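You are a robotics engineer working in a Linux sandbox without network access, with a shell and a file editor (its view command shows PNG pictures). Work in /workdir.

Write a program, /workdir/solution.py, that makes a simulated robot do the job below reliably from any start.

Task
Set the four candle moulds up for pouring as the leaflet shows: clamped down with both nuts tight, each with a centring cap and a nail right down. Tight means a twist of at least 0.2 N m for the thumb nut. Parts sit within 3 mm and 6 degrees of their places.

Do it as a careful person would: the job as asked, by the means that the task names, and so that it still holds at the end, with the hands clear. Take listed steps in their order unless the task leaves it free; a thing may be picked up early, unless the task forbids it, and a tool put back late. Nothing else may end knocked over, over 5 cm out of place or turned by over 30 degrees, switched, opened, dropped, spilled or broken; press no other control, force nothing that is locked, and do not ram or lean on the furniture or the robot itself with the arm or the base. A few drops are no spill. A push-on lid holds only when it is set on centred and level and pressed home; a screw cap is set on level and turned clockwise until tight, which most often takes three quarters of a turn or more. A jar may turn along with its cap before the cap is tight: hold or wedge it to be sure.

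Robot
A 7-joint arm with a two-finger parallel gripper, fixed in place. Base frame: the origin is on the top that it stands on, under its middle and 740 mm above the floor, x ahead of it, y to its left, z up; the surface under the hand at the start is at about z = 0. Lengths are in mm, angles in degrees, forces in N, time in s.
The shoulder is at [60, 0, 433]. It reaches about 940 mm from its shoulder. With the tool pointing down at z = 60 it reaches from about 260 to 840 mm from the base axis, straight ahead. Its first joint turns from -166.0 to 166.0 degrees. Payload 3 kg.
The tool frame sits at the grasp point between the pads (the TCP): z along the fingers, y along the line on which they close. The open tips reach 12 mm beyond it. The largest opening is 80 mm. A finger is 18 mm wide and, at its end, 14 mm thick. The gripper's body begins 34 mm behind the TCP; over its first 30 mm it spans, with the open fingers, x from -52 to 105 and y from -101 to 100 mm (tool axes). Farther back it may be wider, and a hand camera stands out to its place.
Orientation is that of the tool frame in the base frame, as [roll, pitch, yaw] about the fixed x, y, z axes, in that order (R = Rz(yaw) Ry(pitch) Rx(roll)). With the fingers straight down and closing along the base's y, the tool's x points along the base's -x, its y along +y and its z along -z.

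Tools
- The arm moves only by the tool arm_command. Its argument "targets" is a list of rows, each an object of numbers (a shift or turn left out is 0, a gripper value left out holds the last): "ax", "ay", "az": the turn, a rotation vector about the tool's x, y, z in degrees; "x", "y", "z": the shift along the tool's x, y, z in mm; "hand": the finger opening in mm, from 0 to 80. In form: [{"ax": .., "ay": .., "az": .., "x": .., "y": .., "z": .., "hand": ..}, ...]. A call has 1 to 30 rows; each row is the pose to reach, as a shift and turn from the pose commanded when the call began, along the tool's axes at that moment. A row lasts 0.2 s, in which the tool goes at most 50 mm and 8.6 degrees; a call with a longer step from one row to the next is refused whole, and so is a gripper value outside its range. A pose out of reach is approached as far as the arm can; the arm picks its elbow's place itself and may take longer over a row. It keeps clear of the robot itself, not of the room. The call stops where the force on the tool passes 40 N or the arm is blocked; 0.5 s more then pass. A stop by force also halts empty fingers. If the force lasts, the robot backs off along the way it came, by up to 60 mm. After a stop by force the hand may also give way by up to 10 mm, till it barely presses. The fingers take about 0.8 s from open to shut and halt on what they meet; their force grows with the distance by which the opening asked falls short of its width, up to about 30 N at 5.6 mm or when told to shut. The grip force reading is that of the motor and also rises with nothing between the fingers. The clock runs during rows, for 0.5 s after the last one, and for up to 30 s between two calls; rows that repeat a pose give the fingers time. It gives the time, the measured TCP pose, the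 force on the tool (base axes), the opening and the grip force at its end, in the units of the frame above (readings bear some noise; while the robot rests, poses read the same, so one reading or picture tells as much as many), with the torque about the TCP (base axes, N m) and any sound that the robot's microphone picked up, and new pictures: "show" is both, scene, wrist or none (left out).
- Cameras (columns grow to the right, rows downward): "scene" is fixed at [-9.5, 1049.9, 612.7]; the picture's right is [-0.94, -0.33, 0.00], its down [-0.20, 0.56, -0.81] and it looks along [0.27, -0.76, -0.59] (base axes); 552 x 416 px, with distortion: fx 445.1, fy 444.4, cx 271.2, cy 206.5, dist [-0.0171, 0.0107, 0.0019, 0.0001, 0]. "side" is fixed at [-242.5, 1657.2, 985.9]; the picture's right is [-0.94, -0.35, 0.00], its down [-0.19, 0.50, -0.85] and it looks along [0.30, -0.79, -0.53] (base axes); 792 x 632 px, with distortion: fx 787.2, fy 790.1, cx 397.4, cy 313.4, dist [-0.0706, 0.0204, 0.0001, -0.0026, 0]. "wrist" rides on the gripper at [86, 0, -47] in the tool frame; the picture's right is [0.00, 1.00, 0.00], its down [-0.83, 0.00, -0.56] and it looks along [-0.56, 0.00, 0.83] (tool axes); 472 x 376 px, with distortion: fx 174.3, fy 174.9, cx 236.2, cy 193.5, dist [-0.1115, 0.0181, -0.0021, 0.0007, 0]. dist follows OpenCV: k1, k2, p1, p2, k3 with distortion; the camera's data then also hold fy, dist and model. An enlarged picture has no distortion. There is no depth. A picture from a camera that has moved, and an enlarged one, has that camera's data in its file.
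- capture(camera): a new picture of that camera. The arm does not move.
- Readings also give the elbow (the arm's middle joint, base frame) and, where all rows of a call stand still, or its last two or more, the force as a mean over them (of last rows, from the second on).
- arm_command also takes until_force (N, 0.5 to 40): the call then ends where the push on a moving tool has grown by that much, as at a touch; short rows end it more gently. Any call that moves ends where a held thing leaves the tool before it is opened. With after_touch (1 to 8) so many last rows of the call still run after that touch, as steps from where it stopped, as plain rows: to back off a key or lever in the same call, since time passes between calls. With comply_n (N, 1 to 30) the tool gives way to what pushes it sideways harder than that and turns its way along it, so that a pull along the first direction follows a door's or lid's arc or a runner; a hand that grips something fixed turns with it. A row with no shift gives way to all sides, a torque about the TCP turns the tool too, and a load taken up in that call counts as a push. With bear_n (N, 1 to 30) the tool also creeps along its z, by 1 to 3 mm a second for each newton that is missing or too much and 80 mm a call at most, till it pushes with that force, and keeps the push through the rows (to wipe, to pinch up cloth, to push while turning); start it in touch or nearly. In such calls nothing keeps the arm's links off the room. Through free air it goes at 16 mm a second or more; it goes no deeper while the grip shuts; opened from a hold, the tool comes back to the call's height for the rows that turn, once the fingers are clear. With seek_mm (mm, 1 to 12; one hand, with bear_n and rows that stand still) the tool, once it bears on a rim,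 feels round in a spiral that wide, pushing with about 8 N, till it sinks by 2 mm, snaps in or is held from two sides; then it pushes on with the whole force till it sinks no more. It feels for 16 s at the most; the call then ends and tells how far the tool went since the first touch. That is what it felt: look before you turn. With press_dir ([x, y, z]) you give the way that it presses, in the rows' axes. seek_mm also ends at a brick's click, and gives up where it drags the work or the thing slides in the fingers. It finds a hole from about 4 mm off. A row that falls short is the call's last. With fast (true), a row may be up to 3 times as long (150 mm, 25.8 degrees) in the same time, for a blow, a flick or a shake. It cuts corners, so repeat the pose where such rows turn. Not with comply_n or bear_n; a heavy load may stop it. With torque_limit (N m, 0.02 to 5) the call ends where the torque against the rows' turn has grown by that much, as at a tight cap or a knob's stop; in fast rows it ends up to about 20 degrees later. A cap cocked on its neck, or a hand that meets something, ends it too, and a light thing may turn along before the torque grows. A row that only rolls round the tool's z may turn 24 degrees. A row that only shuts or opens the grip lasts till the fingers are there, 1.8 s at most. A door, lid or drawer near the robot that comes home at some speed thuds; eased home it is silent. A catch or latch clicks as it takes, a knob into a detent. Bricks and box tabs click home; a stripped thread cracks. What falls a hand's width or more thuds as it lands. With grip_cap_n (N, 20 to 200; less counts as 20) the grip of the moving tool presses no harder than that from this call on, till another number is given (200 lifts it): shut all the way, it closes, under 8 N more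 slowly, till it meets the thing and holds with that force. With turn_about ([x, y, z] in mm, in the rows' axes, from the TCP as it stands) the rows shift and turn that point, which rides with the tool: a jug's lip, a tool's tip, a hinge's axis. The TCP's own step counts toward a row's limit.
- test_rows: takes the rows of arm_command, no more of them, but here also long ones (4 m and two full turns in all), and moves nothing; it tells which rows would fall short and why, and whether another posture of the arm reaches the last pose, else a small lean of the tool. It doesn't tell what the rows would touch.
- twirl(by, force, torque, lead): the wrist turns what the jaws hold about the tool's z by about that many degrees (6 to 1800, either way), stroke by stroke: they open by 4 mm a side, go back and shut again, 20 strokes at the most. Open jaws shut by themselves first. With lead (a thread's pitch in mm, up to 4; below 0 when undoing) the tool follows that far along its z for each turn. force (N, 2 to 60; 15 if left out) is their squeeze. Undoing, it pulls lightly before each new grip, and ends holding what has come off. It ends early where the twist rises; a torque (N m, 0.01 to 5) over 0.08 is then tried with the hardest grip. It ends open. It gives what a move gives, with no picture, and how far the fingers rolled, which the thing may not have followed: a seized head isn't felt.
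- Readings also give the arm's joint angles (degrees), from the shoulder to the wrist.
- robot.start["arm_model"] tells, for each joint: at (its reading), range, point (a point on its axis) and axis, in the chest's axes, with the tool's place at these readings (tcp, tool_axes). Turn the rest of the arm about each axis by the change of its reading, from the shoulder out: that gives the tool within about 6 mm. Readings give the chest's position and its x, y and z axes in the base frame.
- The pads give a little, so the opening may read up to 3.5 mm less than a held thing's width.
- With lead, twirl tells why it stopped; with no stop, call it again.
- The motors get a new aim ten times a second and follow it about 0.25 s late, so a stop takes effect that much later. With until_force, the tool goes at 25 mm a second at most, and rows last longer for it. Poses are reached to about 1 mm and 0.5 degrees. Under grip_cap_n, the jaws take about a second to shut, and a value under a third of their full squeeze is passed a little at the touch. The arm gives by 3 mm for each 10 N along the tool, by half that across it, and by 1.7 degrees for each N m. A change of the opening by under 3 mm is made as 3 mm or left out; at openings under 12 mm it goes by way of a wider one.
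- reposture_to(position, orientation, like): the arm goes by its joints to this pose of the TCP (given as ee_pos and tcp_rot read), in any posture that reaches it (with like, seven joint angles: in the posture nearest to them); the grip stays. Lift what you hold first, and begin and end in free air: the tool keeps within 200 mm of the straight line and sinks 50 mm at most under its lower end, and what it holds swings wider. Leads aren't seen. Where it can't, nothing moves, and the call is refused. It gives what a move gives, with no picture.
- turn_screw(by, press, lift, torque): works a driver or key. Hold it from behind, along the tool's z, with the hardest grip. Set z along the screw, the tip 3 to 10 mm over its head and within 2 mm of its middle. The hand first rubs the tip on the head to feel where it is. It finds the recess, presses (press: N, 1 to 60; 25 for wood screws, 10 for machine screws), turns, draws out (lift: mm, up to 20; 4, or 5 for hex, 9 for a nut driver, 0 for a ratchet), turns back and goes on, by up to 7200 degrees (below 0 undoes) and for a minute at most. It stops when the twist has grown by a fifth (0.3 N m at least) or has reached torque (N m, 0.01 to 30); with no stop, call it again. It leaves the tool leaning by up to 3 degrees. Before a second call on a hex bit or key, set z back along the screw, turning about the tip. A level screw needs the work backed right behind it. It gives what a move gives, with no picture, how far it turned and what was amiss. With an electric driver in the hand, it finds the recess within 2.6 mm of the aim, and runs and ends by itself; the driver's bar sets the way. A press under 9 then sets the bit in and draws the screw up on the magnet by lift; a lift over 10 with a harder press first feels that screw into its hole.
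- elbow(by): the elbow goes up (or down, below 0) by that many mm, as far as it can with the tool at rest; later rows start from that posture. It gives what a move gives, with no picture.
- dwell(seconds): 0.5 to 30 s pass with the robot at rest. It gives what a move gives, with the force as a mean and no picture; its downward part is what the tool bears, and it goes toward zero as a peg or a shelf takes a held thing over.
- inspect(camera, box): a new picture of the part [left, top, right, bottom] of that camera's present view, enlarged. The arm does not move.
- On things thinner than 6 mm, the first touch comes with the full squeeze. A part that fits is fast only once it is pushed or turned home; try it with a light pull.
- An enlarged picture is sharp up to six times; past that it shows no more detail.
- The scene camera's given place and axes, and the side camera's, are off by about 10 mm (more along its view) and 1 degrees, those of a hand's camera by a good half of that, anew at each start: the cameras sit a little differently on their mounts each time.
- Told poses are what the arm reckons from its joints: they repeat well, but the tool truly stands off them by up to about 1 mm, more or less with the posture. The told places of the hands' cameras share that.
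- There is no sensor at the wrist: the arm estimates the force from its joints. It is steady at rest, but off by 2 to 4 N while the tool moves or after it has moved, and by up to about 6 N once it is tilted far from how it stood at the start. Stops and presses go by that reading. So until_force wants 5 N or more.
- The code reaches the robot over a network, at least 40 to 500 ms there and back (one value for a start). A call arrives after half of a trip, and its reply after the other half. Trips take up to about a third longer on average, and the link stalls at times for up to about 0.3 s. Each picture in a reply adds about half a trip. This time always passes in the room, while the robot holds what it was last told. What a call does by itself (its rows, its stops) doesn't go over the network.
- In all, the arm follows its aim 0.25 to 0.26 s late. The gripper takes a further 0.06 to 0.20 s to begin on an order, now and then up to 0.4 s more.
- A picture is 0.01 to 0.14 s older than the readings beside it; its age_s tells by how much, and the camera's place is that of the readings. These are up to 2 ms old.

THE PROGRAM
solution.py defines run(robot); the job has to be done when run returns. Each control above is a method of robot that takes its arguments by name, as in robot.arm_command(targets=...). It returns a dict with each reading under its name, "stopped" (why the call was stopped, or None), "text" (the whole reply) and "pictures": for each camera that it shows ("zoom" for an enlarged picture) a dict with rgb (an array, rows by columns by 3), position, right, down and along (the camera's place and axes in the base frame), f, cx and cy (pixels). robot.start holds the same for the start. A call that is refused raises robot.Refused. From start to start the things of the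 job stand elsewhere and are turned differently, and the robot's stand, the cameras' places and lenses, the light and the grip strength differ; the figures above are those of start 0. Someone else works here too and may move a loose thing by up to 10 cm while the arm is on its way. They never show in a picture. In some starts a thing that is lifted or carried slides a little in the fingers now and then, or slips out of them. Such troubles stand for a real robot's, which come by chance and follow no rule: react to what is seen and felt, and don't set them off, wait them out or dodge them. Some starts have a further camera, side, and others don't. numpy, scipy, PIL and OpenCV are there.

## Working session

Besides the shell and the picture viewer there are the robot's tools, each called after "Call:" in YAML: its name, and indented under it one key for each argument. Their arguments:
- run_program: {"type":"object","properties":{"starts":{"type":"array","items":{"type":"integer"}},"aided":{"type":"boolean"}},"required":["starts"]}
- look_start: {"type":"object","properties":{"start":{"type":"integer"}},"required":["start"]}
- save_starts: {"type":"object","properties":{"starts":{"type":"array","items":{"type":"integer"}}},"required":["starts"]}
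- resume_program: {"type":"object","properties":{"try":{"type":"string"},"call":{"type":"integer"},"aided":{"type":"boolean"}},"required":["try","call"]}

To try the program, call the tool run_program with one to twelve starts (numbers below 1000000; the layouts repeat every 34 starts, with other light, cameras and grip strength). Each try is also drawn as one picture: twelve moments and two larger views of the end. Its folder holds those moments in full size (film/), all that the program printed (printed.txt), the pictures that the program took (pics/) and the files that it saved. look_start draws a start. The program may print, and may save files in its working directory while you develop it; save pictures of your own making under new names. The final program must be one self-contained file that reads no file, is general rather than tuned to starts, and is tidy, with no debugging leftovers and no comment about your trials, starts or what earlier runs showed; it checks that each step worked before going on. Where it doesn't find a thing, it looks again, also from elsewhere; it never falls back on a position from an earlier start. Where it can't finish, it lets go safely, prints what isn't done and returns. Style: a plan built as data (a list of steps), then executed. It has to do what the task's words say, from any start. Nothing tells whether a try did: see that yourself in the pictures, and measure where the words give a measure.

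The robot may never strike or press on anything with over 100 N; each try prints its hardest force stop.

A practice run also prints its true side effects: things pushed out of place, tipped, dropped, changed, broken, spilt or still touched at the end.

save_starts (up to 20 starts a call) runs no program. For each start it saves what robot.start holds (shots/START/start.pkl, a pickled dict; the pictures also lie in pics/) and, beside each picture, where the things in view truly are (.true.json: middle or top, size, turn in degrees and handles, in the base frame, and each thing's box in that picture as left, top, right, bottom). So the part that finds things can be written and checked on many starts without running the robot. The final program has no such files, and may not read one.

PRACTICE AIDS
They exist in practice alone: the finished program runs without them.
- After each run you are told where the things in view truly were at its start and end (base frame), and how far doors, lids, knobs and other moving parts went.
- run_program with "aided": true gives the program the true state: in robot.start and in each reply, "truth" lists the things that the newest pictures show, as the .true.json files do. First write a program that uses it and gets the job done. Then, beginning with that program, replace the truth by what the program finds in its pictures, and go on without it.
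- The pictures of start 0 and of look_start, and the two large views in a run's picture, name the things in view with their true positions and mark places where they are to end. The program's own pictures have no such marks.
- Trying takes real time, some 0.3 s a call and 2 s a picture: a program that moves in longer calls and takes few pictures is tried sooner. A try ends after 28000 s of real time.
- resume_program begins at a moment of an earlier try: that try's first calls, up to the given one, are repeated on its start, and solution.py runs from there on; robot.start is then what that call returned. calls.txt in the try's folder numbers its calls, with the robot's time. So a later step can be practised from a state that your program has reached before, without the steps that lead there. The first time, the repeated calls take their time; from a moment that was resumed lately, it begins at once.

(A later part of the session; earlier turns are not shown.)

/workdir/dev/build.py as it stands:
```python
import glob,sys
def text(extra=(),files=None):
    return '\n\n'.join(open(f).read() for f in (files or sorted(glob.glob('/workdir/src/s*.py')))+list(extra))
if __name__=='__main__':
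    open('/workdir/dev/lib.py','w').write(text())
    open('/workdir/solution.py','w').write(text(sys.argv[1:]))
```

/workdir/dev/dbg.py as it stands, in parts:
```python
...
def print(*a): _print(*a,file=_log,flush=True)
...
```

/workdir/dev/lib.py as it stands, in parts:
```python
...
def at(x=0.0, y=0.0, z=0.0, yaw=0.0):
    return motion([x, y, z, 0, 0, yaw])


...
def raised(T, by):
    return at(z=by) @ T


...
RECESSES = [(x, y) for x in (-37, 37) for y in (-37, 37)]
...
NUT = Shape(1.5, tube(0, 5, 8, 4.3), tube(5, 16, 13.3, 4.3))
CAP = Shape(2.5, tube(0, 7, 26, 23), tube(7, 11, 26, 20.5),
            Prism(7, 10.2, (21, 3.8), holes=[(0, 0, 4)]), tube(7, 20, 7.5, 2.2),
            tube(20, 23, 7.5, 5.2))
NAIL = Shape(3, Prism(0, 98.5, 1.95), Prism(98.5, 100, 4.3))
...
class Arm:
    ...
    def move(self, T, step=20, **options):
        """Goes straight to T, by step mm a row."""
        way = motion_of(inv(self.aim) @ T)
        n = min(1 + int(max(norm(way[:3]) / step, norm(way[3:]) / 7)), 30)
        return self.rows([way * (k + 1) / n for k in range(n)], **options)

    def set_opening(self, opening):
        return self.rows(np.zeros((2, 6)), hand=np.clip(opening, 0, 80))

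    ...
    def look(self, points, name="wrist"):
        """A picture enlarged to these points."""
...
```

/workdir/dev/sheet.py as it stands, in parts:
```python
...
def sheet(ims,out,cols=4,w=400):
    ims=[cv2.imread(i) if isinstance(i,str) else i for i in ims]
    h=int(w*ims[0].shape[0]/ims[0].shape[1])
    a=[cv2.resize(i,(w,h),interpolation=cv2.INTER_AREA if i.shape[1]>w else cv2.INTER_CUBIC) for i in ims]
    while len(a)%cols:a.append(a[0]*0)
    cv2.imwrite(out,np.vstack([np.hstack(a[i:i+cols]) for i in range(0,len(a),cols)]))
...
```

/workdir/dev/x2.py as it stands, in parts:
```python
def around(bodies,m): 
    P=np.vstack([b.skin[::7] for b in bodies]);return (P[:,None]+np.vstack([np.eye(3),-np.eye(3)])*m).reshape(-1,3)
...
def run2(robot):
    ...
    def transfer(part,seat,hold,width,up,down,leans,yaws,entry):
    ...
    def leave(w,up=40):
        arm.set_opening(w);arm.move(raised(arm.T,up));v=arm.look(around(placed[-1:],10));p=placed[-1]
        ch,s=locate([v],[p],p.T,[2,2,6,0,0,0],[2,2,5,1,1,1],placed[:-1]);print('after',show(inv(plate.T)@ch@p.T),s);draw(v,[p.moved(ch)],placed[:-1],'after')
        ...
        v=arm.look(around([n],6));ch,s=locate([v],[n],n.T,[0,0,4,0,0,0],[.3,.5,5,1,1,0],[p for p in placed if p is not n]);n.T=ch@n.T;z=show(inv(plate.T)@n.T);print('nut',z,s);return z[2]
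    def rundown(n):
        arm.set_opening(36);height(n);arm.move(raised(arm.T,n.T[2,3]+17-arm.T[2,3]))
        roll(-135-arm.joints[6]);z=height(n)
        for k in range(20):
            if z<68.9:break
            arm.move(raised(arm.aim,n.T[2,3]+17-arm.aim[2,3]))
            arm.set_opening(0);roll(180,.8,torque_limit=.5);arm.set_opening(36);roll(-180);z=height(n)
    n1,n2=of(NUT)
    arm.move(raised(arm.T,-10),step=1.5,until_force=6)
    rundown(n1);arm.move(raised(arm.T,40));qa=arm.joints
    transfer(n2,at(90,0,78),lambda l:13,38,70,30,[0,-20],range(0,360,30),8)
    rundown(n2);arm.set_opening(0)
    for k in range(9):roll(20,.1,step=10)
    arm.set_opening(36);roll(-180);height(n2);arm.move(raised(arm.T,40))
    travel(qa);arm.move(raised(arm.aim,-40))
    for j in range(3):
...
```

```bash
cd /workdir && cut -c1-210 runs/007_start0/log.txt | sed -n 2,75p
```

```text
#1 arm_c {'until_force': 6, 'to': [0.0, -0.0, 10.0, 0.0, 0.0, -0.0]} t 151.6 [268.5, 456.3, 91.9] e [-0.2, -0.2, 5.1] F [-0.2, 1.0, 2.0] w 24.6 30.7   stopped in row 5: the force on the tool changed by as much 
#2 arm_c {'to': [0.0, 0.0, 0.0, 0.0, 0.0, 0.0, 36.0]} t 152.8 [268.5, 456.3, 91.9] e [0.0, 0.0, 0.0] F [0.2, 1.4, 1.5] w 35.5 0.0    
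nut [-89.97  -0.31  75.47  -0.01  -0.01   0.  ] 0.8695594804195056
#4 arm_c {'to': [0.0, -0.0, -0.6, -0.0, 0.0, 0.0]} t 153.7 [268.6, 456.4, 92.8] e [0.1, 0.1, 0.3] F [0.8, 1.2, 1.2] w 35.5 0.0    
#5 arm_c {'to': [0.0, 0.0, 0.0, 0.0, 0.0, -178.8]} t 156.1 [269.0, 455.9, 93.2] e [0.5, -0.4, 0.7] F [0.2, 0.9, 0.1] w 35.5 0.0    
   q [ 27.8  39.9  30.6 129.1 -52.3  24.1 -98.9] [0.05, 0.19, -0.22]
nut [-90.16  -0.3   75.43   0.23  -0.03  -0.  ] 0.8586520250914809
#7 arm_c {'to': [-0.0, -0.0, 0.0, 0.0, 0.0, -0.0]} t 157.0 [268.5, 456.5, 93.1] e [0.0, 0.2, 0.7] F [-0.3, 0.4, 0.5] w 35.5 0.2    
#8 arm_c {'to': [0.0, 0.0, 0.0, 0.0, 0.0, 0.0, 0.0]} t 158.3 [268.6, 456.5, 93.0] e [0.1, 0.2, 0.6] F [-0.1, 0.4, 0.5] w 24.6 30.4    
#9 arm_c {'torque_limit': 0.5, 'to': [0.0, 0.0, 0.8, 0.0, 0.0, 180.0]} t 160.7 [270.6, 457.1, 92.5] e [2.1, 0.8, 0.9] F [3.3, 2.2, 0.3] w 24.6 30.2  [0.0, 0.06, -0.09]  
   q [ 64.8  33.2   0.4 132.9  -0.7  13.7  45.7] [0.0, 0.06, -0.09]
#10 arm_c {'to': [0.0, 0.0, 0.0, 0.0, 0.0, 0.0, 36.0]} t 162.3 [270.6, 457.1, 92.5] e [2.1, 0.8, 0.9] F [0.3, -0.3, 0.3] w 35.5 0.1    
#11 arm_c {'to': [0.0, 0.0, 0.0, 0.0, 0.0, -180.0]} t 164.6 [268.5, 456.0, 92.0] e [-2.1, -1.1, -0.5] F [0.8, 1.1, -0.2] w 35.5 0.0    
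   q [ 27.5  40.3  31.  128.9 -53.2  24.4 -98.2] [-0.04, 0.24, -0.17]
nut [-89.96   0.07  75.01   0.15   0.22   0.  ] 0.8442860649333231
#13 arm_c {'to': [-0.0, -0.0, -0.0, 0.0, -0.0, 0.0]} t 165.6 [268.5, 456.2, 92.1] e [0.0, 0.2, 0.1] F [0.6, 1.2, -0.1] w 35.5 0.0    
#14 arm_c {'to': [0.0, 0.0, 0.0, 0.0, 0.0, 0.0, 0.0]} t 166.7 [268.5, 456.4, 92.2] e [0.0, 0.4, 0.2] F [0.1, 1.9, -0.1] w 24.6 30.0    
#15 arm_c {'torque_limit': 0.5, 'to': [0.0, 0.0, 0.8, 0.0, 0.0, 180.0]} t 169.0 [270.5, 457.1, 91.4] e [2.0, 1.1, 0.2] F [2.7, 4.6, -0.1] w 24.6 29.7  [-0.17, -0.16, -0.11]  
   q [ 63.8  33.4   1.1 132.8  -1.8  13.7  46.6] [-0.17, -0.16, -0.11]
#16 arm_c {'to': [0.0, 0.0, 0.0, 0.0, 0.0, 0.0, 36.0]} t 170.6 [270.6, 457.1, 91.4] e [0.1, 0.0, 0.0] F [-0.7, 2.4, -0.4] w 35.5 0.1    
#17 arm_c {'to': [0.0, 0.0, 0.0, 0.0, 0.0, -180.0]} t 173.2 [269.3, 456.4, 91.5] e [-1.2, -0.7, 0.1] F [-0.4, 0.8, 0.4] w 35.5 0.0    
   q [ 27.   40.7  31.5 128.5 -53.6  25.  -97.8] [0.0, 0.08, -0.18]
nut [-89.99   0.16  74.23   0.19   0.24   0.  ] 0.8507412903633957
#19 arm_c {'to': [0.0, 0.0, 0.2, -0.0, -0.0, -0.0]} t 174.1 [268.9, 456.8, 90.8] e [-1.6, -0.3, -0.4] F [-0.4, 1.2, 0.6] w 35.5 0.2    
#20 arm_c {'to': [0.0, 0.0, 0.0, 0.0, 0.0, 0.0, 0.0]} t 175.4 [269.1, 456.6, 90.8] e [-1.4, -0.5, -0.4] F [0.2, 0.4, 0.8] w 24.6 30.1    
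#21 arm_c {'torque_limit': 0.5, 'to': [0.0, 0.0, 0.8, 0.0, 0.0, 180.0]} t 177.8 [269.9, 456.7, 90.1] e [-0.6, -0.4, -0.3] F [1.8, 2.4, 1.2] w 24.6 29.6  [-0.18, 0.03, -0.11]  
   q [ 63.5  33.6   1.3 132.8  -2.7  13.5  47.2] [-0.18, 0.03, -0.11]
#22 arm_c {'to': [0.0, 0.0, 0.0, 0.0, 0.0, 0.0, 36.0]} t 178.9 [268.9, 456.6, 90.2] e [-1.6, -0.5, -0.2] F [0.8, 1.2, 1.2] w 35.5 0.1    
#23 arm_c {'to': [0.0, 0.0, 0.0, 0.0, 0.0, -180.0]} t 181.3 [268.5, 456.8, 90.6] e [-2.0, -0.3, 0.2] F [-0.2, 0.7, 0.5] w 35.5 0.1    
   q [ 26.8  41.   31.7 128.4 -54.1  25.2 -97.4] [0.06, -0.02, -0.22]
nut [-89.94   0.27  73.55   0.2    0.17   0.  ] 0.854047827465672
#25 arm_c {'to': [0.0, -0.0, -0.1, -0.0, -0.0, -0.0]} t 182.2 [268.5, 456.8, 90.5] e [-2.0, -0.3, -0.1] F [-0.5, 0.8, 0.4] w 35.5 0.0    
#26 arm_c {'to': [0.0, 0.0, 0.0, 0.0, 0.0, 0.0, 0.0]} t 183.3 [268.7, 456.5, 90.5] e [-1.8, -0.6, -0.1] F [0.2, -0.5, 0.5] w 24.6 29.8    
#27 arm_c {'torque_limit': 0.5, 'to': [0.0, 0.0, 0.8, 0.0, 0.0, 180.0]} t 185.7 [270.3, 457.2, 89.9] e [-0.2, 0.1, 0.1] F [4.8, 3.3, 1.4] w 24.6 29.7  [-0.17, 0.06, -0.17]  
   q [ 63.1  33.7   1.6 132.6  -3.4  13.7  47.6] [-0.17, 0.06, -0.17]
#28 arm_c {'to': [0.0, 0.0, 0.0, 0.0, 0.0, 0.0, 36.0]} t 187.2 [270.3, 457.1, 89.8] e [-0.2, -0.0, 0.0] F [0.4, 1.6, 1.5] w 35.5 0.1    
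#29 arm_c {'to': [0.0, 0.0, 0.0, 0.0, 0.0, -180.0]} t 189.6 [269.0, 456.5, 89.5] e [-1.5, -0.6, -0.3] F [-0.4, 1.7, 0.7] w 35.5 0.0    
   q [ 26.5  41.3  31.9 128.2 -54.4  25.5 -97.5] [-0.11, 0.02, -0.09]
nut [-89.61   0.4   73.17   0.2    0.3    0.  ] 0.8051182431622114
#31 arm_c {'to': [0.0, -0.0, -0.4, -0.0, -0.0, -0.0]} t 190.5 [269.1, 456.4, 89.5] e [-1.4, -0.7, -0.7] F [-0.3, 1.7, 0.8] w 35.5 0.0    
#32 arm_c {'to': [0.0, 0.0, 0.0, 0.0, 0.0, 0.0, 0.0]} t 191.7 [269.1, 456.5, 90.4] e [-1.4, -0.6, 0.2] F [0.2, 2.0, 2.7] w 24.6 30.3    
#33 arm_c {'torque_limit': 0.5, 'to': [0.0, 0.0, 0.8, 0.0, 0.0, 180.0]} t 194.0 [269.9, 456.9, 89.8] e [-0.6, -0.2, 0.4] F [3.0, 3.6, 3.2] w 24.6 30.1  [-0.19, 0.16, -0.11]  
   q [ 61.8  33.7   2.5 132.7  -5.7  13.5  49.5] [-0.19, 0.16, -0.11]
#34 arm_c {'to': [0.0, 0.0, 0.0, 0.0, 0.0, 0.0, 36.0]} t 195.2 [269.2, 456.6, 88.7] e [-1.3, -0.5, -0.7] F [1.5, 2.1, 1.0] w 35.5 0.0    
#35 arm_c {'to': [0.0, 0.0, 0.0, 0.0, 0.0, -180.0]} t 197.5 [268.2, 456.8, 89.4] e [-2.3, -0.3, 0.0] F [-0.2, 0.8, -0.1] w 35.5 0.0    
   q [ 26.7  41.2  31.7 128.3 -55.2  25.2 -96.7] [-0.09, 0.08, 0.02]
nut [-89.75   0.08  72.47   0.25   0.19   0.  ] 0.835900173124988
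#37 arm_c {'to': [0.0, 0.0, -0.1, 0.0, 0.0, -0.0]} t 198.5 [268.2, 456.7, 89.4] e [0.0, -0.1, -0.1] F [-0.5, 0.9, -0.1] w 35.5 0.0    
#38 arm_c {'to': [0.0, 0.0, 0.0, 0.0, 0.0, 0.0, 0.0]} t 199.8 [268.3, 456.5, 89.3] e [0.1, -0.3, -0.2] F [0.1, -0.1, 0.0] w 24.6 29.8    
#39 arm_c {'torque_limit': 0.5, 'to': [0.0, 0.0, 0.8, 0.0, 0.0, 180.0]} t 202.2 [270.5, 457.1, 88.7] e [2.3, 0.3, 0.0] F [2.9, 4.0, 1.1] w 24.6 29.9  [-0.06, -0.06, -0.05]  
   q [ 61.5  33.9   2.8 132.6  -6.1  13.5  50. ] [-0.06, -0.06, -0.05]
#40 arm_c {'to': [0.0, 0.0, 0.0, 0.0, 0.0, 0.0, 36.0]} t 203.7 [270.5, 457.0, 88.6] e [0.0, -0.1, -0.1] F [-1.2, 0.5, 1.2] w 35.5 0.0    
#41 arm_c {'to': [0.0, 0.0, 0.0, 0.0, 0.0, -180.0]} t 206.1 [268.8, 457.0, 88.1] e [-1.7, -0.1, -0.6] F [0.8, 0.8, -0.7] w 35.5 0.0    
   q [ 25.7  42.   32.7 128.  -56.4  25.7 -96.2] [-0.01, 0.17, -0.13]
nut [-89.82   0.15  72.     0.14   0.17   0.  ] 0.8173858816953905
#43 arm_c {'to': [-0.0, -0.0, -0.3, -0.0, 0.0, 0.0]} t 207.0 [268.7, 457.0, 88.0] e [-1.8, -0.1, -1.0] F [0.7, 0.9, -0.5] w 35.5 0.2    
#44 arm_c {'to': [0.0, 0.0, 0.0, 0.0, 0.0, 0.0, 0.0]} t 208.4 [268.9, 456.7, 89.1] e [-1.6, -0.4, 0.1] F [1.8, -1.1, -0.3] w 24.6 30.1    
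#45 arm_c {'torque_limit': 0.5, 'to': [0.0, 0.0, 0.8, 0.0, 0.0, 180.0]} t 210.7 [270.2, 457.0, 88.3] e [-0.3, -0.1, 0.1] F [2.2, 2.8, 1.3] w 24.6 30.5  [-0.26, -0.09, -0.12]  
   q [ 60.   34.    3.9 132.5  -8.3  13.7  51. ] [-0.26, -0.09, -0.12]
#46 arm_c {'to': [0.0, 0.0, 0.0, 0.0, 0.0, 0.0, 36.0]} t 211.8 [268.8, 455.9, 87.8] e [-1.7, -1.2, -0.4] F [0.5, 3.3, 0.0] w 35.5 0.0    
#47 arm_c {'to': [0.0, 0.0, 0.0, 0.0, 0.0, -180.0]} t 214.2 [269.0, 456.4, 87.9] e [-1.5, -0.7, -0.3] F [0.4, 0.0, 0.5] w 35.5 0.1    
   q [ 25.   42.3  33.3 128.  -57.4  26.  -95.4] [0.02, 0.1, -0.03]
nut [-89.8    0.08  71.2    0.2    0.18   0.  ] 0.8323995183314771
#49 arm_c {'to': [-0.0, 0.0, 0.0, -0.0, 0.0, 0.0]} t 215.1 [269.0, 456.3, 87.9] e [-1.5, -0.8, -0.3] F [0.1, 0.1, 0.3] w 35.5 0.1    
#50 arm_c {'to': [0.0, 0.0, 0.0, 0.0, 0.0, 0.0, 0.0]} t 216.3 [269.0, 456.4, 87.9] e [-1.5, -0.7, -0.3] F [0.1, 0.2, 0.6] w 24.6 30.3    
#51 arm_c {'torque_limit': 0.5, 'to': [0.0, 0.0, 0.8, 0.0, 0.0, 180.0]} t 218.6 [270.1, 457.0, 87.4] e [-0.4, -0.1, -0.0] F [1.6, 3.3, -0.4] w 24.6 30.0  [-0.14, 0.1, -0.16]  
   q [ 60.3  34.2   3.6 132.4  -8.2  13.6  51.1] [-0.14, 0.1, -0.16]
#52 arm_c {'to': [0.0, 0.0, 0.0, 0.0, 0.0, 0.0, 36.0]} t 219.8 [269.3, 456.5, 87.3] e [-1.2, -0.6, -0.1] F [-0.7, 1.6, -0.4] w 35.5 0.0    
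#53 arm_c {'to': [0.0, 0.0, 0.0, 0.0, 0.0, -180.0]} t 222.1 [268.5, 456.5, 87.4] e [-2.0, -0.6, -0.0] F [-0.9, 1.6, 0.4] w 35.5 0.1    
   q [ 25.   42.3  33.2 128.  -57.5  26.1 -95.6] [-0.17, 0.0, 0.06]
nut [-90.01  -0.02  70.55   0.16   0.12   0.  ] 0.7968708501565934
#55 arm_c {'to': [0.0, 0.0, -0.2, -0.0, -0.0, 0.0]} t 223.1 [268.7, 456.8, 87.5] e [0.2, 0.3, -0.1] F [-0.8, 1.6, 0.8] w 35.5 0.1    
#56 arm_c {'to': [0.0, 0.0, 0.0, 0.0, 0.0, 0.0, 0.0]} t 224.4 [268.8, 456.7, 87.5] e [0.3, 0.2, -0.1] F [-0.2, 0.8, 0.8] w 24.6 29.8    
#57 arm_c {'torque_limit': 0.5, 'to': [0.0, 0.0, 0.8, 0.0, 0.0, 180.0]} t 226.9 [270.2, 456.9, 86.7] e [1.7, 0.4, -0.1] F [4.4, 2.5, 1.8] w 24.6 29.6  [0.04, -0.12, -0.19]  
```

```bash
cd /workdir && grep -v "^   q" runs/007_start0/log.txt | awk 'NR>60' | grep -E "^nut|plan|seen|H0|H1|target|short|stopp|Trace|Error|Setback|line|crack|sound" | cut -c1-250; echo; grep -A1 "0.1, 0.0, 0.0, 20.0" runs/007_start0/log.txt | grep -v '^--' | paste - - | sed -E 's/arm_c \{[^}]*\}//; s/ e \[[^]]*\]//; s/q \[[^]]*\]//' | cut -c1-220
```

```text
nut [-89.9    0.01  70.14   0.13   0.21   0.  ] 0.8174109460124699
nut [-89.81   0.07  69.31   0.15   0.21   0.  ] 0.7924713057973597
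nut [-90.02   0.01  68.76   0.1    0.03   0.  ] 0.7822272792499577
plan 3.7372245790729073 -20 165 240 0.5s
seen [211.67 575.19   8.88   0.     0.     0.  ] 0.8741829323501862
H0 [   4.17   -0.1    15.21 -174.75  -19.12  164.31]
H1 [   4.01    0.02   15.11 -174.78  -19.06  164.32] 0.8447769267045531
target [ 0.55  0.4   0.33  0.    0.   -0.04] 0.7202995394411412
#90 arm_c {'until_force': 7, 'to': [5.1, -0.0, 14.1, -0.0, 0.0, -0.0]} t 278.1 [245.6, 276.4, 91.5] e [0.2, -0.8, 0.6] F [2.0, 0.2, 1.4] w 24.6 30.0   stopped in row 7: the force on the tool changed by as much as was asked; the commanded pose now lie
short [-0.71  0.53 -2.41  0.11  0.11 -0.08]
nut [  90.64    0.17   75.38   -0.09   -0.17 -120.  ] 0.8723574245244095
nut [  90.67    0.64   75.57   -0.16   -0.25 -120.  ] 0.8582905515288378
nut [  90.37   -0.2    74.96   -0.25    0.38 -120.  ] 0.8854689782791572
nut [  90.23   -1.28   74.48   -0.3     0.51 -120.  ] 0.8726635684568035
nut [  89.89   -2.21   73.63   -0.32    0.47 -120.  ] 0.8794402738880401
nut [  89.97   -1.97   72.73   -0.12   -0.03 -120.  ] 0.8899501214930239
nut [  89.93   -1.87   72.23   -0.15   -0.08 -120.  ] 0.8757693796939588
#130 arm_c {'to': [0.0, 0.0, 0.0, 0.0, 0.0, -180.0]} t 332.8 [244.5, 278.0, 89.4] e [0.1, -1.0, 0.9] F [-0.2, 2.7, 1.2] w 36.2 0.0   stopped in row 3: the force on the tool passed its limit at 41 N (the readings are from after the stop); the commande
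nut [  90.18   -2.28   71.89    0.      0.02 -120.  ] 0.8678368897136342
#136 arm_c {'to': [0.0, 0.0, 0.0, 0.0, 0.0, -180.0]} t 341.7 [244.0, 276.7, 89.3] e [-0.3, -1.5, 1.2] F [0.0, 2.5, 2.1] w 35.8 0.0   stopped in row 9: the force on the tool passed its limit at 40 N (the readings are from after the stop); the commande
nut [  89.64   -0.28   71.58    0.3    -0.45 -120.  ] 0.8305476428288875
nut [  89.09    0.06   70.76    0.18    0.04 -120.  ] 0.8676521169612696
#145 arm_c {'to': [0.0, 0.0, 0.0, 0.0, 0.0, 0.0, 0.0]} t 352.4 [244.7, 276.4, 87.8] e [-1.1, -0.1, 0.0] F [-0.3, 2.6, 0.5] w 26.2 30.3   stopped in row 1: the force on the tool passed its limit at 40 N (the readings are from after the stop); the comm
nut [  88.59    0.38   70.25    0.15    0.06 -120.  ] 0.850827914005595
nut [  88.35    1.32   72.76    0.99    0.93 -119.99] 0.34485589985485116
#160 arm_c {'to': [0.0, 0.0, 0.0, 0.0, 0.0, -180.0]} t 378.0 [243.5, 274.0, 89.2] e [-5.7, -2.8, -2.7] F [1.0, -0.8, 1.1] w 36.5 1.2   stopped in row 9: the force on the tool passed its limit at 52 N (the readings are from after the stop); the comman
nut [  88.27    1.39   74.78    0.33    0.4  -120.  ] 0.10288868685318411
#164 arm_c {'torque_limit': 0.5, 'to': [0.0, 0.0, 0.8, 0.0, 0.0, 180.0]} t 383.1 [244.7, 271.3, 96.2] e [1.4, -2.9, 5.2] F [-0.1, 0.5, 1.3] w 0.0 23.2  [-0.13, 0.14, 0.0] stopped in row 9: the held thing left the tool; the commanded pose is now the m
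nut [  87.71    1.32   78.99    1.3     0.73 -119.99] 0.11472062669244805
nut [  87.57    1.23   75.12    1.76    1.11 -119.98] 0.11182781869198986
#176 arm_c {'torque_limit': 0.5, 'to': [0.0, 0.0, 0.8, 0.0, 0.0, 180.0]} t 403.9 [246.6, 270.0, 95.7] e [2.2, -4.5, 2.5] F [1.0, 0.7, 2.8] w 0.0 23.4  [-0.05, -0.04, -0.09] stopped in row 7: the force on the tool passed its limit at 67 N (the reading
nut [  87.65    1.13   77.29    1.47   -0.54 -120.03] 0.10793753956272574
nut [  88.17    0.67   80.03    2.47    0.39 -120.  ] 0.12675598490523243
nut [  88.37    0.27   81.57    2.28    1.78 -119.94] 0.17835203086578774
nut [  88.4     0.08   86.07    0.76    1.19 -119.95] 0.31536692055748894
nut [  88.43   -0.12   88.7     0.97    0.97 -119.96] 0.3308073527772275
nut [  88.52   -0.23   90.03    1.44    0.38 -119.97] 0.28829180399545
nut [  88.5    -0.05   91.11    1.63    0.16 -119.98] 0.29863382756863077
nut [  88.77   -0.41   90.55    1.6     0.46 -119.97] 0.31068248068191257
nut [-90.44  -0.46  67.89   0.21  -0.17  -0.  ] 0.7699996272197376
nut [-89.99   0.43  67.37  -0.15   0.05  -0.  ] 0.7198323135384105
nut [-89.43   1.24  68.11  -0.17   0.08  -0.  ] 0.7391198612222585
  File "solution.py", line 902, in run2
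  File "solution.py", line 856, in transfer
    c2,q1,q2,G,k,lean,y=best;print('plan',c2,lean,y,k,'%.1fs'%(time.time()-t0))
ValueError: not enough values to unpack (expected 7, got 1)

#217  t 463.6 [245.5, 271.6, 105.6] F [-0.3, 1.2, 0.7] w 0.0 23.2    ['stops so far: 5, the hardest at 67 N']	    [-0.04, 0.06, -0.1]
#218  t 464.7 [245.3, 271.7, 105.5] F [-0.1, 1.2, 0.8] w 0.0 23.4    ['stops so far: 5, the hardest at 67 N']	    [-0.04, 0.03, -0.04]
#219  t 465.8 [245.3, 271.5, 105.4] F [0.7, 1.5, 0.0] w 0.0 23.5    ['stops so far: 5, the hardest at 67 N']	    [-0.11, 0.14, -0.05]
#220  t 467.0 [245.1, 271.6, 105.3] F [0.6, 1.5, 0.3] w 0.0 22.9    ['stops so far: 5, the hardest at 67 N']	    [0.03, -0.07, -0.06]
#221  t 468.1 [245.2, 271.8, 105.2] F [0.6, 1.5, 0.5] w 0.0 23.2    ['stops so far: 5, the hardest at 67 N']	    [0.01, 0.2, 0.0]
#222  t 469.3 [245.4, 271.8, 105.1] F [-0.3, 1.0, 1.4] w 0.0 23.5    ['stops so far: 5, the hardest at 67 N']	    [-0.05, -0.06, -0.02]
#223  t 470.4 [245.4, 271.7, 105.2] F [0.6, 2.2, 1.4] w 0.0 23.0    ['stops so far: 5, the hardest at 67 N']	    [-0.18, 0.1, -0.14]
#224  t 471.6 [245.7, 272.0, 105.2] F [0.1, 1.7, 1.9] w 0.0 23.9    ['stops so far: 5, the hardest at 67 N']	    [-0.16, 0.04, -0.04]
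#225  t 472.7 [245.4, 272.0, 105.1] F [0.3, 1.2, -0.4] w 0.0 23.8    ['stops so far: 5, the hardest at 67 N']	    [0.05, 0.19, -0.1]
#233  t 483.2 [268.1, 457.5, 84.5] F [-0.2, 8.2, 0.7] w 24.6 29.8    ['stops so far: 5, the hardest at 67 N']	    [0.04, 0.31, -0.18]
#234  t 484.5 [268.5, 458.0, 84.5] F [-0.7, 8.1, 1.1] w 24.6 30.1    ['stops so far: 5, the hardest at 67 N']	    [-0.09, 0.26, -0.07]
#235  t 485.6 [268.7, 458.3, 84.4] F [-1.4, 8.5, 0.6] w 24.6 30.0    ['stops so far: 5, the hardest at 67 N']	    [-0.08, -0.03, -0.04]
#236  t 486.8 [268.9, 458.5, 84.4] F [2.1, 11.0, -0.1] w 24.6 29.9    ['stops so far: 5, the hardest at 67 N']	    [-0.12, 0.25, -0.09]
#237  t 487.9 [269.2, 458.4, 84.3] F [0.3, 10.6, 0.4] w 24.6 29.6    ['stops so far: 5, the hardest at 67 N']	    [-0.05, 0.15, -0.26]
#238  t 489.1 [269.5, 458.4, 84.3] F [0.4, 10.6, 0.7] w 24.6 30.2    ['stops so far: 5, the hardest at 67 N']	    [-0.1, 0.17, -0.15]
#239  t 490.2 [269.9, 458.4, 84.1] F [4.4, 11.2, 0.1] w 24.6 29.4    ['stops so far: 5, the hardest at 67 N']	    [0.05, 0.37, 0.03]
#240  t 491.4 [270.1, 458.2, 84.0] F [1.7, 8.3, 1.5] w 24.6 30.4    ['stops so far: 5, the hardest at 67 N']	    [0.15, 0.08, -0.14]
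#241  t 492.5 [270.3, 457.9, 84.0] F [4.3, 6.7, 1.0] w 24.6 29.8    ['stops so far: 5, the hardest at 67 N']	    [0.16, 0.25, -0.15]
#246  t 499.0 [269.3, 456.7, 84.0] F [1.0, 6.0, -0.5] w 24.6 30.3    ['stops so far: 5, the hardest at 67 N']	    [-0.18, 0.1, 0.0]
#247  t 500.2 [269.7, 456.9, 84.1] F [0.2, 8.7, 0.5] w 24.6 30.5    ['stops so far: 5, the hardest at 67 N']	    [-0.06, 0.07, 0.02]
#248  t 501.3 [269.9, 457.1, 84.1] F [0.4, 7.4, 1.6] w 24.6 30.5    ['stops so far: 5, the hardest at 67 N']	    [-0.02, 0.11, 0.17]
#249  t 502.5 [270.3, 456.7, 83.9] F [1.9, 5.5, 0.9] w 25.0 29.6    ['stops so far: 5, the hardest at 67 N']	    [-0.1, -0.04, 0.4]
#250  t 503.6 [270.6, 455.3, 84.0] F [2.2, 0.2, 3.4] w 26.2 29.5    ['stops so far: 5, the hardest at 67 N']	    [-0.05, 0.16, -0.05]
#251  t 504.8 [270.1, 455.2, 83.9] F [2.0, 2.0, 4.8] w 24.6 30.2    ['stops so far: 5, the hardest at 67 N']	    [-0.3, 0.13, 0.05]
#252  t 505.9 [269.5, 454.9, 83.7] F [1.0, 0.7, 4.8] w 26.2 29.7    ['stops so far: 5, the hardest at 67 N']	    [-0.2, 0.19, 0.14]
#253  t 507.1 [268.9, 455.4, 84.0] F [-0.6, -0.4, 3.7] w 25.3 29.7    ['stops so far: 5, the hardest at 67 N']	    [0.14, 0.14, -0.14]
#254  t 508.2 [268.5, 456.0, 84.0] F [-1.4, 3.7, 3.5] w 25.9 29.7    ['stops so far: 5, the hardest at 67 N']	    [-0.1, 0.23, 0.33]
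#259  t 515.0 [268.9, 456.4, 82.8] F [0.5, 3.2, 1.7] w 25.9 29.6    ['stops so far: 5, the hardest at 67 N']	    [0.05, 0.28, -0.19]
#260  t 516.2 [269.1, 456.9, 82.9] F [1.1, 6.5, 0.1] w 25.3 29.8    ['stops so far: 5, the hardest at 67 N']	    [0.09, 0.27, 0.17]
#261  t 517.3 [270.3, 456.7, 82.9] F [4.0, 8.5, 1.3] w 26.6 30.3    ['stops so far: 5, the hardest at 67 N']	    [-0.09, 0.08, -0.03]
#262  t 518.5 [271.0, 455.7, 82.8] F [4.7, 4.2, 0.7] w 24.6 30.0    ['stops so far: 5, the hardest at 67 N']	    [-0.18, 0.27, 0.18]
#263  t 519.6 [270.8, 455.2, 82.6] F [2.1, 1.6, 3.2] w 26.2 29.2    ['stops so far: 5, the hardest at 67 N']	    [-0.11, 0.02, 0.28]
#264  t 520.8 [270.4, 455.0, 82.7] F [2.1, -0.8, 3.7] w 25.0 30.3    ['stops so far: 5, the hardest at 67 N']	    [-0.08, 0.05, -0.26]
#265  t 522.0 [269.7, 454.7, 82.4] F [3.3, 2.7, 0.7] w 26.2 30.6    ['stops so far: 5, the hardest at 67 N']	    [-0.28, 0.12, 0.11]
#266  t 523.2 [268.9, 455.1, 82.3] F [0.9, 2.1, -0.1] w 25.9 29.2    ['stops so far: 5, the hardest at 67 N']	    [-0.18, 0.33, -0.07]
#267  t 524.4 [268.2, 455.2, 82.1] F [-1.7, 1.1, 3.2] w 25.6 30.2    ['stops so far: 5, the hardest at 67 N']	    [-0.08, 0.22, 0.19]
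```

```bash
cd /workdir && python3 - <<'E'
s=open('dev/x2.py').read()
i=s.index("    n1,n2=of(NUT)")
s=s[:i]+'''    arm.move(raised(arm.T,-10),step=1.5,until_force=6);arm.set_opening(36);arm.move(raised(arm.T,40))
    hold=lambda l:12.5+9*(np.cos(np.radians(l))+abs(np.sin(np.radians(l))))
    transfer(of(CAP)[3],at(*RECESSES[1],71),hold,28,70,35,[0,20,-20,40],range(0,360,30),7)
    arm.look(around(placed[-1:],30),'scene')
    arm.move(raised(arm.T,-12),step=1.5,until_force=7);arm.look(around(placed[-1:],30),'scene')
    for k in range(8): arm.move(raised(arm.aim,-1))
    arm.look(around(placed[-1:],30),'scene');arm.move(raised(arm.T,1));leave(28)
    arm.look(around(placed[-1:],30),'scene')
    transfer(of(NAIL)[3],at(*RECESSES[1],15),lambda l:86,20,60,105,[0],range(0,360,30),80)
    arm.look(around(placed[-1:],30),'scene');leave(20);arm.look(around(placed[-1:],30),'scene')
    print(robot.capture(camera='scene')['truth'])
'''
open('dev/x3.py','w').write(s)
E
python3 dev/build.py dev/dbg.py dev/x3.py
```

```text
(no output)
```

Call:
resume_program:
  try: "006_start0"
  call: 102
  aided: true

```text
start 0: the program ran to its end; ended at 210 s after 52 calls; force stops 0; side effects: none; picture: runs/008_start0/film.png
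truly, at the start (base frame, mm): cooling plate middle [257.0, 368.0, 43.0], turned -98.0 degrees; single mould middle [297.0, 179.0, 43.0], turned -91.0 degrees; centring cap middle [202.0, 182.0, 21.0], turned -91.0 degrees; long nail middle [274.0, 688.0, 59.0], turned -90.0 degrees; single mould middle [311.0, 97.0, 43.0], turned -7.0 degrees; centring cap middle [200.0, 100.0, 21.0], turned -91.0 degrees; long nail middle [274.0, 643.0, 59.0], turned -90.0 degrees; single mould middle [392.0, 177.0, 43.0], turned -91.0 degrees; centring cap middle [198.0, 18.0, 21.0], turned -91.0 degrees; long nail middle [274.0, 598.0, 59.0], turned -90.0 degrees; single mould middle [390.0, 95.0, 43.0], turned -91.0 degrees; centring cap middle [293.0, 15.0, 21.0], turned -91.0 degrees; long nail middle [274.0, 553.0, 59.0], turned -90.0 degrees; clamp plate middle [382.0, 620.0, 25.0], turned -90.0 degrees; thumb nut middle [201.0, 686.0, 17.0], turned -119.0 degrees; thumb nut middle [212.0, 575.0, 17.0], turned -90.0 degrees
truly, at the end (base frame, mm): cooling plate middle [257.0, 368.0, 43.0], turned -98.0 degrees; single mould middle [226.0, 410.0, 44.0], turned -69.0 degrees; centring cap middle [202.0, 182.0, 21.0], turned -91.0 degrees; long nail middle [274.0, 688.0, 59.0], turned -90.0 degrees; single mould middle [299.0, 400.0, 44.0], turned 82.0 degrees; centring cap middle [200.0, 100.0, 21.0], turned -91.0 degrees; long nail middle [274.0, 643.0, 59.0], turned -90.0 degrees; single mould middle [216.0, 336.0, 44.0], turned -70.0 degrees; centring cap middle [198.0, 18.0, 21.0], turned -91.0 degrees; long nail middle [274.0, 598.0, 59.0], turned -90.0 degrees; single mould middle [288.0, 326.0, 44.0], turned -39.0 degrees; centring cap middle [299.0, 400.0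, 83.0], turned 53.0 degrees; long nail middle [300.0, 400.0, 64.0], turned -77.0 degrees; clamp plate middle [258.0, 368.0, 78.0], turned -98.0 degrees; thumb nut middle [270.0, 457.0, 83.0], turned -90.0 degrees; thumb nut middle [212.0, 575.0, 17.0], turned -90.0 degrees
```

```bash
cd /workdir && sed -n '2,200p' runs/008_start0/log.txt | grep -v repos | cut -c1-220; ls runs/008_start0 runs/008_start0/pics | grep -v json | tr '\n' ' '
```

```text
#1 arm_c {'until_force': 6, 'to': [0.0, -0.0, 10.0, 0.0, 0.0, -0.0]} t 151.7 [268.5, 456.4, 92.0] e [-0.2, -0.1, 5.2] F [0.3, 1.1, 2.0] w 24.6 30.1   stopped in row 5: the force on the tool changed by as much as was aske
#2 arm_c {'to': [0.0, 0.0, 0.0, 0.0, 0.0, 0.0, 36.0]} t 152.8 [268.5, 456.5, 91.9] e [0.0, 0.1, -0.1] F [0.8, 1.5, 1.9] w 35.5 0.0    
#3 arm_c {'to': [-0.1, 0.1, -39.9, 0.0, 0.0, -0.0]} t 153.8 [268.6, 456.3, 131.6] e [0.1, -0.2, -0.3] F [2.0, 1.7, 0.4] w 35.5 0.0    
plan 1.224049097334854 0 120 150 5.6s
#4 arm_c {'to': [0.0, 0.0, 0.0, 0.0, 0.0, 0.0, 28.0]} t 160.7 [268.8, 456.5, 131.4] e [0.3, 0.0, -0.5] F [1.7, 1.9, 0.5] w 27.5 0.0    
seen [292.49  15.16   8.76   0.     0.   -91.48] 0.8522806446798133
#7 arm_c {'to': [-0.4, -0.4, 52.2, -0.0, 0.0, 0.5]} t 165.9 [292.5, 14.8, 51.4] e [0.0, -0.4, 0.1] F [0.5, 0.7, 0.5] w 27.5 0.1    
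#8 arm_c {'until_force': 8, 'to': [0.0, 0.0, 18.0, 0.0, 0.0, -0.0]} t 167.2 [292.5, 14.5, 33.3] e [0.0, -0.7, 0.0] F [2.7, 2.0, 0.8] w 27.5 0.0    
#9 arm_c {'to': [0.0, 0.0, 0.0, 0.0, 0.0, 0.0, 0.0]} t 168.4 [292.4, 14.5, 33.3] e [-0.1, -0.7, 0.0] F [2.8, 2.1, 1.0] w 14.1 30.1    
#10 arm_c {'to': [-0.4, 0.5, -70.0, 0.1, 0.1, -0.1]} t 169.7 [292.1, 14.4, 103.6] e [-0.3, -0.1, 0.3] F [0.6, 1.6, -0.7] w 14.1 30.0    
H0 [  0.35  -0.49  24.54 179.96   0.14 120.08]
H1 [  0.4    0.25  23.79 179.88   0.15 119.95] 0.7546357047589027
target [-0.1  -0.46  0.42  0.    0.    0.11] 0.6664505317135964
#13 arm_c {'to': [-0.0, -0.1, 24.3, 0.1, 0.2, -0.1]} t 174.3 [299.1, 399.1, 106.3] e [0.2, -0.1, 0.1] F [-0.3, 0.5, 0.0] w 14.1 30.4    
#14 arm_c {'until_force': 7, 'to': [-0.0, 0.0, 14.0, -0.0, 0.0, -0.0]} t 176.2 [299.2, 398.7, 95.0] e [0.3, -0.5, 2.8] F [-0.1, 0.9, 1.0] w 14.1 29.8   stopped in row 6: the force on the tool changed by as much as was as
short [-0.07 -0.58 -0.22 -0.03 -0.32 -0.21]
#16 arm_c {'until_force': 7, 'to': [0.0, -0.0, 12.0, -0.0, 0.0, 0.0]} t 177.5 [299.2, 398.9, 95.0] e [0.0, 0.2, 12.0] F [0.4, 1.2, 1.0] w 14.1 30.2   stopped in row 4: the force on the tool changed by as much as was aske
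#18 arm_c {'to': [-0.0, -0.0, 1.0, 0.0, 0.0, 0.0]} t 178.4 [299.2, 398.9, 95.0] e [0.0, 0.0, 1.0] F [-0.1, 0.7, 3.0] w 14.1 30.2    
#19 arm_c {'to': [-0.0, -0.0, 1.0, 0.0, 0.0, 0.0]} t 179.1 [299.3, 398.9, 95.0] e [0.1, 0.0, 2.0] F [-0.5, 0.1, 6.0] w 14.1 30.5    
#20 arm_c {'to': [-0.0, -0.0, 1.0, 0.0, 0.0, 0.0]} t 179.8 [299.3, 399.0, 95.0] e [0.1, 0.1, 3.0] F [-0.9, -0.6, 8.8] w 14.1 29.8    
#21 arm_c {'to': [-0.0, -0.0, 1.0, -0.0, -0.0, 0.0]} t 180.6 [299.3, 399.1, 95.0] e [0.0, 0.1, 1.0] F [0.5, -0.7, 10.4] w 14.1 30.4    
#22 arm_c {'to': [-0.0, -0.0, 1.0, -0.0, -0.0, 0.0]} t 181.3 [299.5, 399.4, 95.0] e [0.2, 0.4, 2.0] F [-1.2, -2.4, 14.2] w 14.1 29.6    
#23 arm_c {'to': [-0.0, -0.0, 1.0, -0.0, -0.0, 0.0]} t 182.1 [299.3, 399.5, 95.0] e [0.0, 0.5, 3.0] F [-0.9, -2.8, 16.3] w 14.1 30.0    
#24 arm_c {'to': [0.0, -0.0, 1.0, -0.0, 0.0, 0.0]} t 182.8 [299.6, 399.7, 95.0] e [0.3, 0.2, 1.0] F [-0.4, -3.0, 18.7] w 14.1 30.0    
#25 arm_c {'to': [0.0, -0.0, 1.0, -0.0, 0.0, 0.0]} t 183.6 [299.9, 399.9, 94.6] e [0.6, 0.4, 1.6] F [-0.4, -3.9, 20.6] w 14.1 29.5    
#27 arm_c {'to': [-0.5, 0.5, -2.6, 0.0, 0.1, 0.1]} t 184.4 [299.6, 400.0, 94.4] e [-0.3, 0.1, -1.2] F [-0.6, -2.5, 13.8] w 14.1 30.2    
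#28 arm_c {'to': [0.0, 0.0, 0.0, 0.0, 0.0, 0.0, 28.0]} t 186.0 [299.6, 399.9, 94.4] e [-0.3, 0.0, -1.2] F [0.0, 0.5, -0.3] w 28.2 0.0    
#29 arm_c {'to': [0.3, 0.2, -38.8, 0.1, 0.1, -0.1]} t 187.0 [299.0, 399.5, 128.3] e [-0.6, -0.4, -6.1] F [0.4, 3.0, -0.7] w 28.2 0.2    
after [-37.62  37.22  71.36   0.38   0.13 149.97] 0.8704097911794538
plan 0.5874003583825701 0 285 30 2.0s
#32 arm_c {'to': [0.0, 0.0, 0.0, 0.0, 0.0, 0.0, 20.0]} t 190.4 [299.2, 399.5, 128.0] e [0.2, 0.0, -0.3] F [0.6, 3.0, -0.4] w 19.8 0.1    
seen [273.6  553.24   8.64   0.25  -0.29 -90.  ] 0.8583385110583746
#35 arm_c {'to': [0.6, 0.9, 42.4, 0.3, -0.2, -0.0]} t 193.1 [272.9, 553.8, 115.9] e [-0.3, 0.1, 0.3] F [0.7, 2.2, 0.3] w 19.8 0.0    
#36 arm_c {'until_force': 8, 'to': [0.1, 0.1, 18.0, 0.0, 0.0, 0.0]} t 194.5 [273.4, 554.0, 97.6] e [0.2, 0.3, -0.0] F [0.4, 2.0, 1.4] w 19.8 0.2    
#37 arm_c {'to': [0.0, 0.0, 0.0, 0.0, 0.0, 0.0, 0.0]} t 195.8 [273.2, 554.0, 97.6] e [-0.0, 0.3, -0.0] F [0.3, 1.4, 1.0] w 3.5 29.8    
#38 arm_c {'to': [-0.2, -0.1, -60.0, 0.3, -0.0, 0.2]} t 197.0 [273.3, 553.1, 157.8] e [0.1, -0.9, 0.2] F [0.6, 2.4, 0.5] w 3.5 29.8    
H0 [  0.12   0.1   88.97 179.9   -0.24 -75.2 ]
H1 [  0.81   0.11  88.75 179.61   0.11 -75.2 ] 0.7229321672456714
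target [-0.75 -0.04  0.39  0.    0.    0.06] 0.6116482727548934
#42 arm_c {'to': [-0.7, 0.4, 20.9, -0.0, -0.4, 0.1]} t 200.7 [299.0, 399.9, 187.7] e [-0.2, -0.2, -0.4] F [0.3, 1.1, 0.2] w 3.5 29.9    
#43 arm_c {'until_force': 7, 'to': [0.5, -0.0, 76.0, -0.0, 0.0, 0.0]} t 207.2 [299.2, 399.9, 111.8] e [0.0, -0.2, -0.3] F [0.5, 1.2, 0.5] w 3.5 30.2    
short [ 0.51  0.04  7.66  0.05 -0.2  -0.11]
#45 arm_c {'to': [0.0, 0.0, 0.0, 0.0, 0.0, 0.0, 20.0]} t 208.4 [299.2, 399.9, 111.8] e [0.0, -0.2, -0.3] F [0.5, 1.2, 0.5] w 20.5 0.1    
#46 arm_c {'to': [-0.2, -0.2, -39.7, 0.2, 0.0, 0.1]} t 209.4 [299.0, 399.7, 151.7] e [-0.2, -0.2, -0.1] F [0.2, 1.5, -0.5] w 20.5 0.0    
after [-38.49  37.58  13.35  -0.47   0.01  30.  ] 0.7798272821216504
[{'name': 'cooling plate', 'centre': [257.0, 368.0, 43.0], 'size': [220.0, 150.0, 86.0], 'yaw': -98.0, 'tilt': 0, 'foot_top_z': [0.0, 86.0]}, {'name': 'single mould', 'centre': [226.0, 410.0, 44.0], 'size': [52.0, 52.0, 
runs/008_start0: calls.txt d0006_pick.jpg d0012_place.jpg d0030_after.jpg d0034_pick.jpg d0041_place.jpg d0047_after.jpg film film.png log.txt pics printed.txt solution.py  runs/008_start0/pics: 126_zoom.png 128_wrist.png 129_scene.png 136_zoom.png 143_zoom.png 146_zoom.png 148_zoom.png 158_zoom.png 162_zoom.png 163_zoom.png 167_zoom.png 174_zoom.png 178_zoom.png 181_zoom.png 182_zoom.png 183_scene.png 
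```

```bash
cd /workdir && cat dev/sheet.py; python3 - <<'E'
import sys;sys.path.insert(0,'dev')
from sheet import sheet
R='runs/008_start0/'
sheet([R+'d0012_place.jpg',R+'d0041_place.jpg',R+'d0047_after.jpg',R+'pics/178_zoom.png',R+'pics/182_zoom.png',R+'pics/174_zoom.png'],'my/a.png',3,600)
E
```

```text
import cv2,numpy as np,glob,sys
def sheet(ims,out,cols=4,w=400):
    ims=[cv2.imread(i) if isinstance(i,str) else i for i in ims]
    h=int(w*ims[0].shape[0]/ims[0].shape[1])
    a=[cv2.resize(i,(w,h),interpolation=cv2.INTER_AREA if i.shape[1]>w else cv2.INTER_CUBIC) for i in ims]
    while len(a)%cols:a.append(a[0]*0)
    cv2.imwrite(out,np.vstack([np.hstack(a[i:i+cols]) for i in range(0,len(a),cols)]))
if __name__=='__main__':
    d=glob.glob('runs/'+sys.argv[1]+'*')[0];cols=int(sys.argv[2]);w=int(sys.argv[3])
    fs=[f for n in sys.argv[4:] for f in sorted(glob.glob(f'{d}/pics/{int(n):03d}_*.png'))]
    ims=[]
    for f in fs:
        i=cv2.imread(f);cv2.putText(i,f.split('/')[-1][:-4],(4,16),0,.55,(0,255,0),1);ims.append(i)
    sheet(ims,'my/a.png',cols,w)
```

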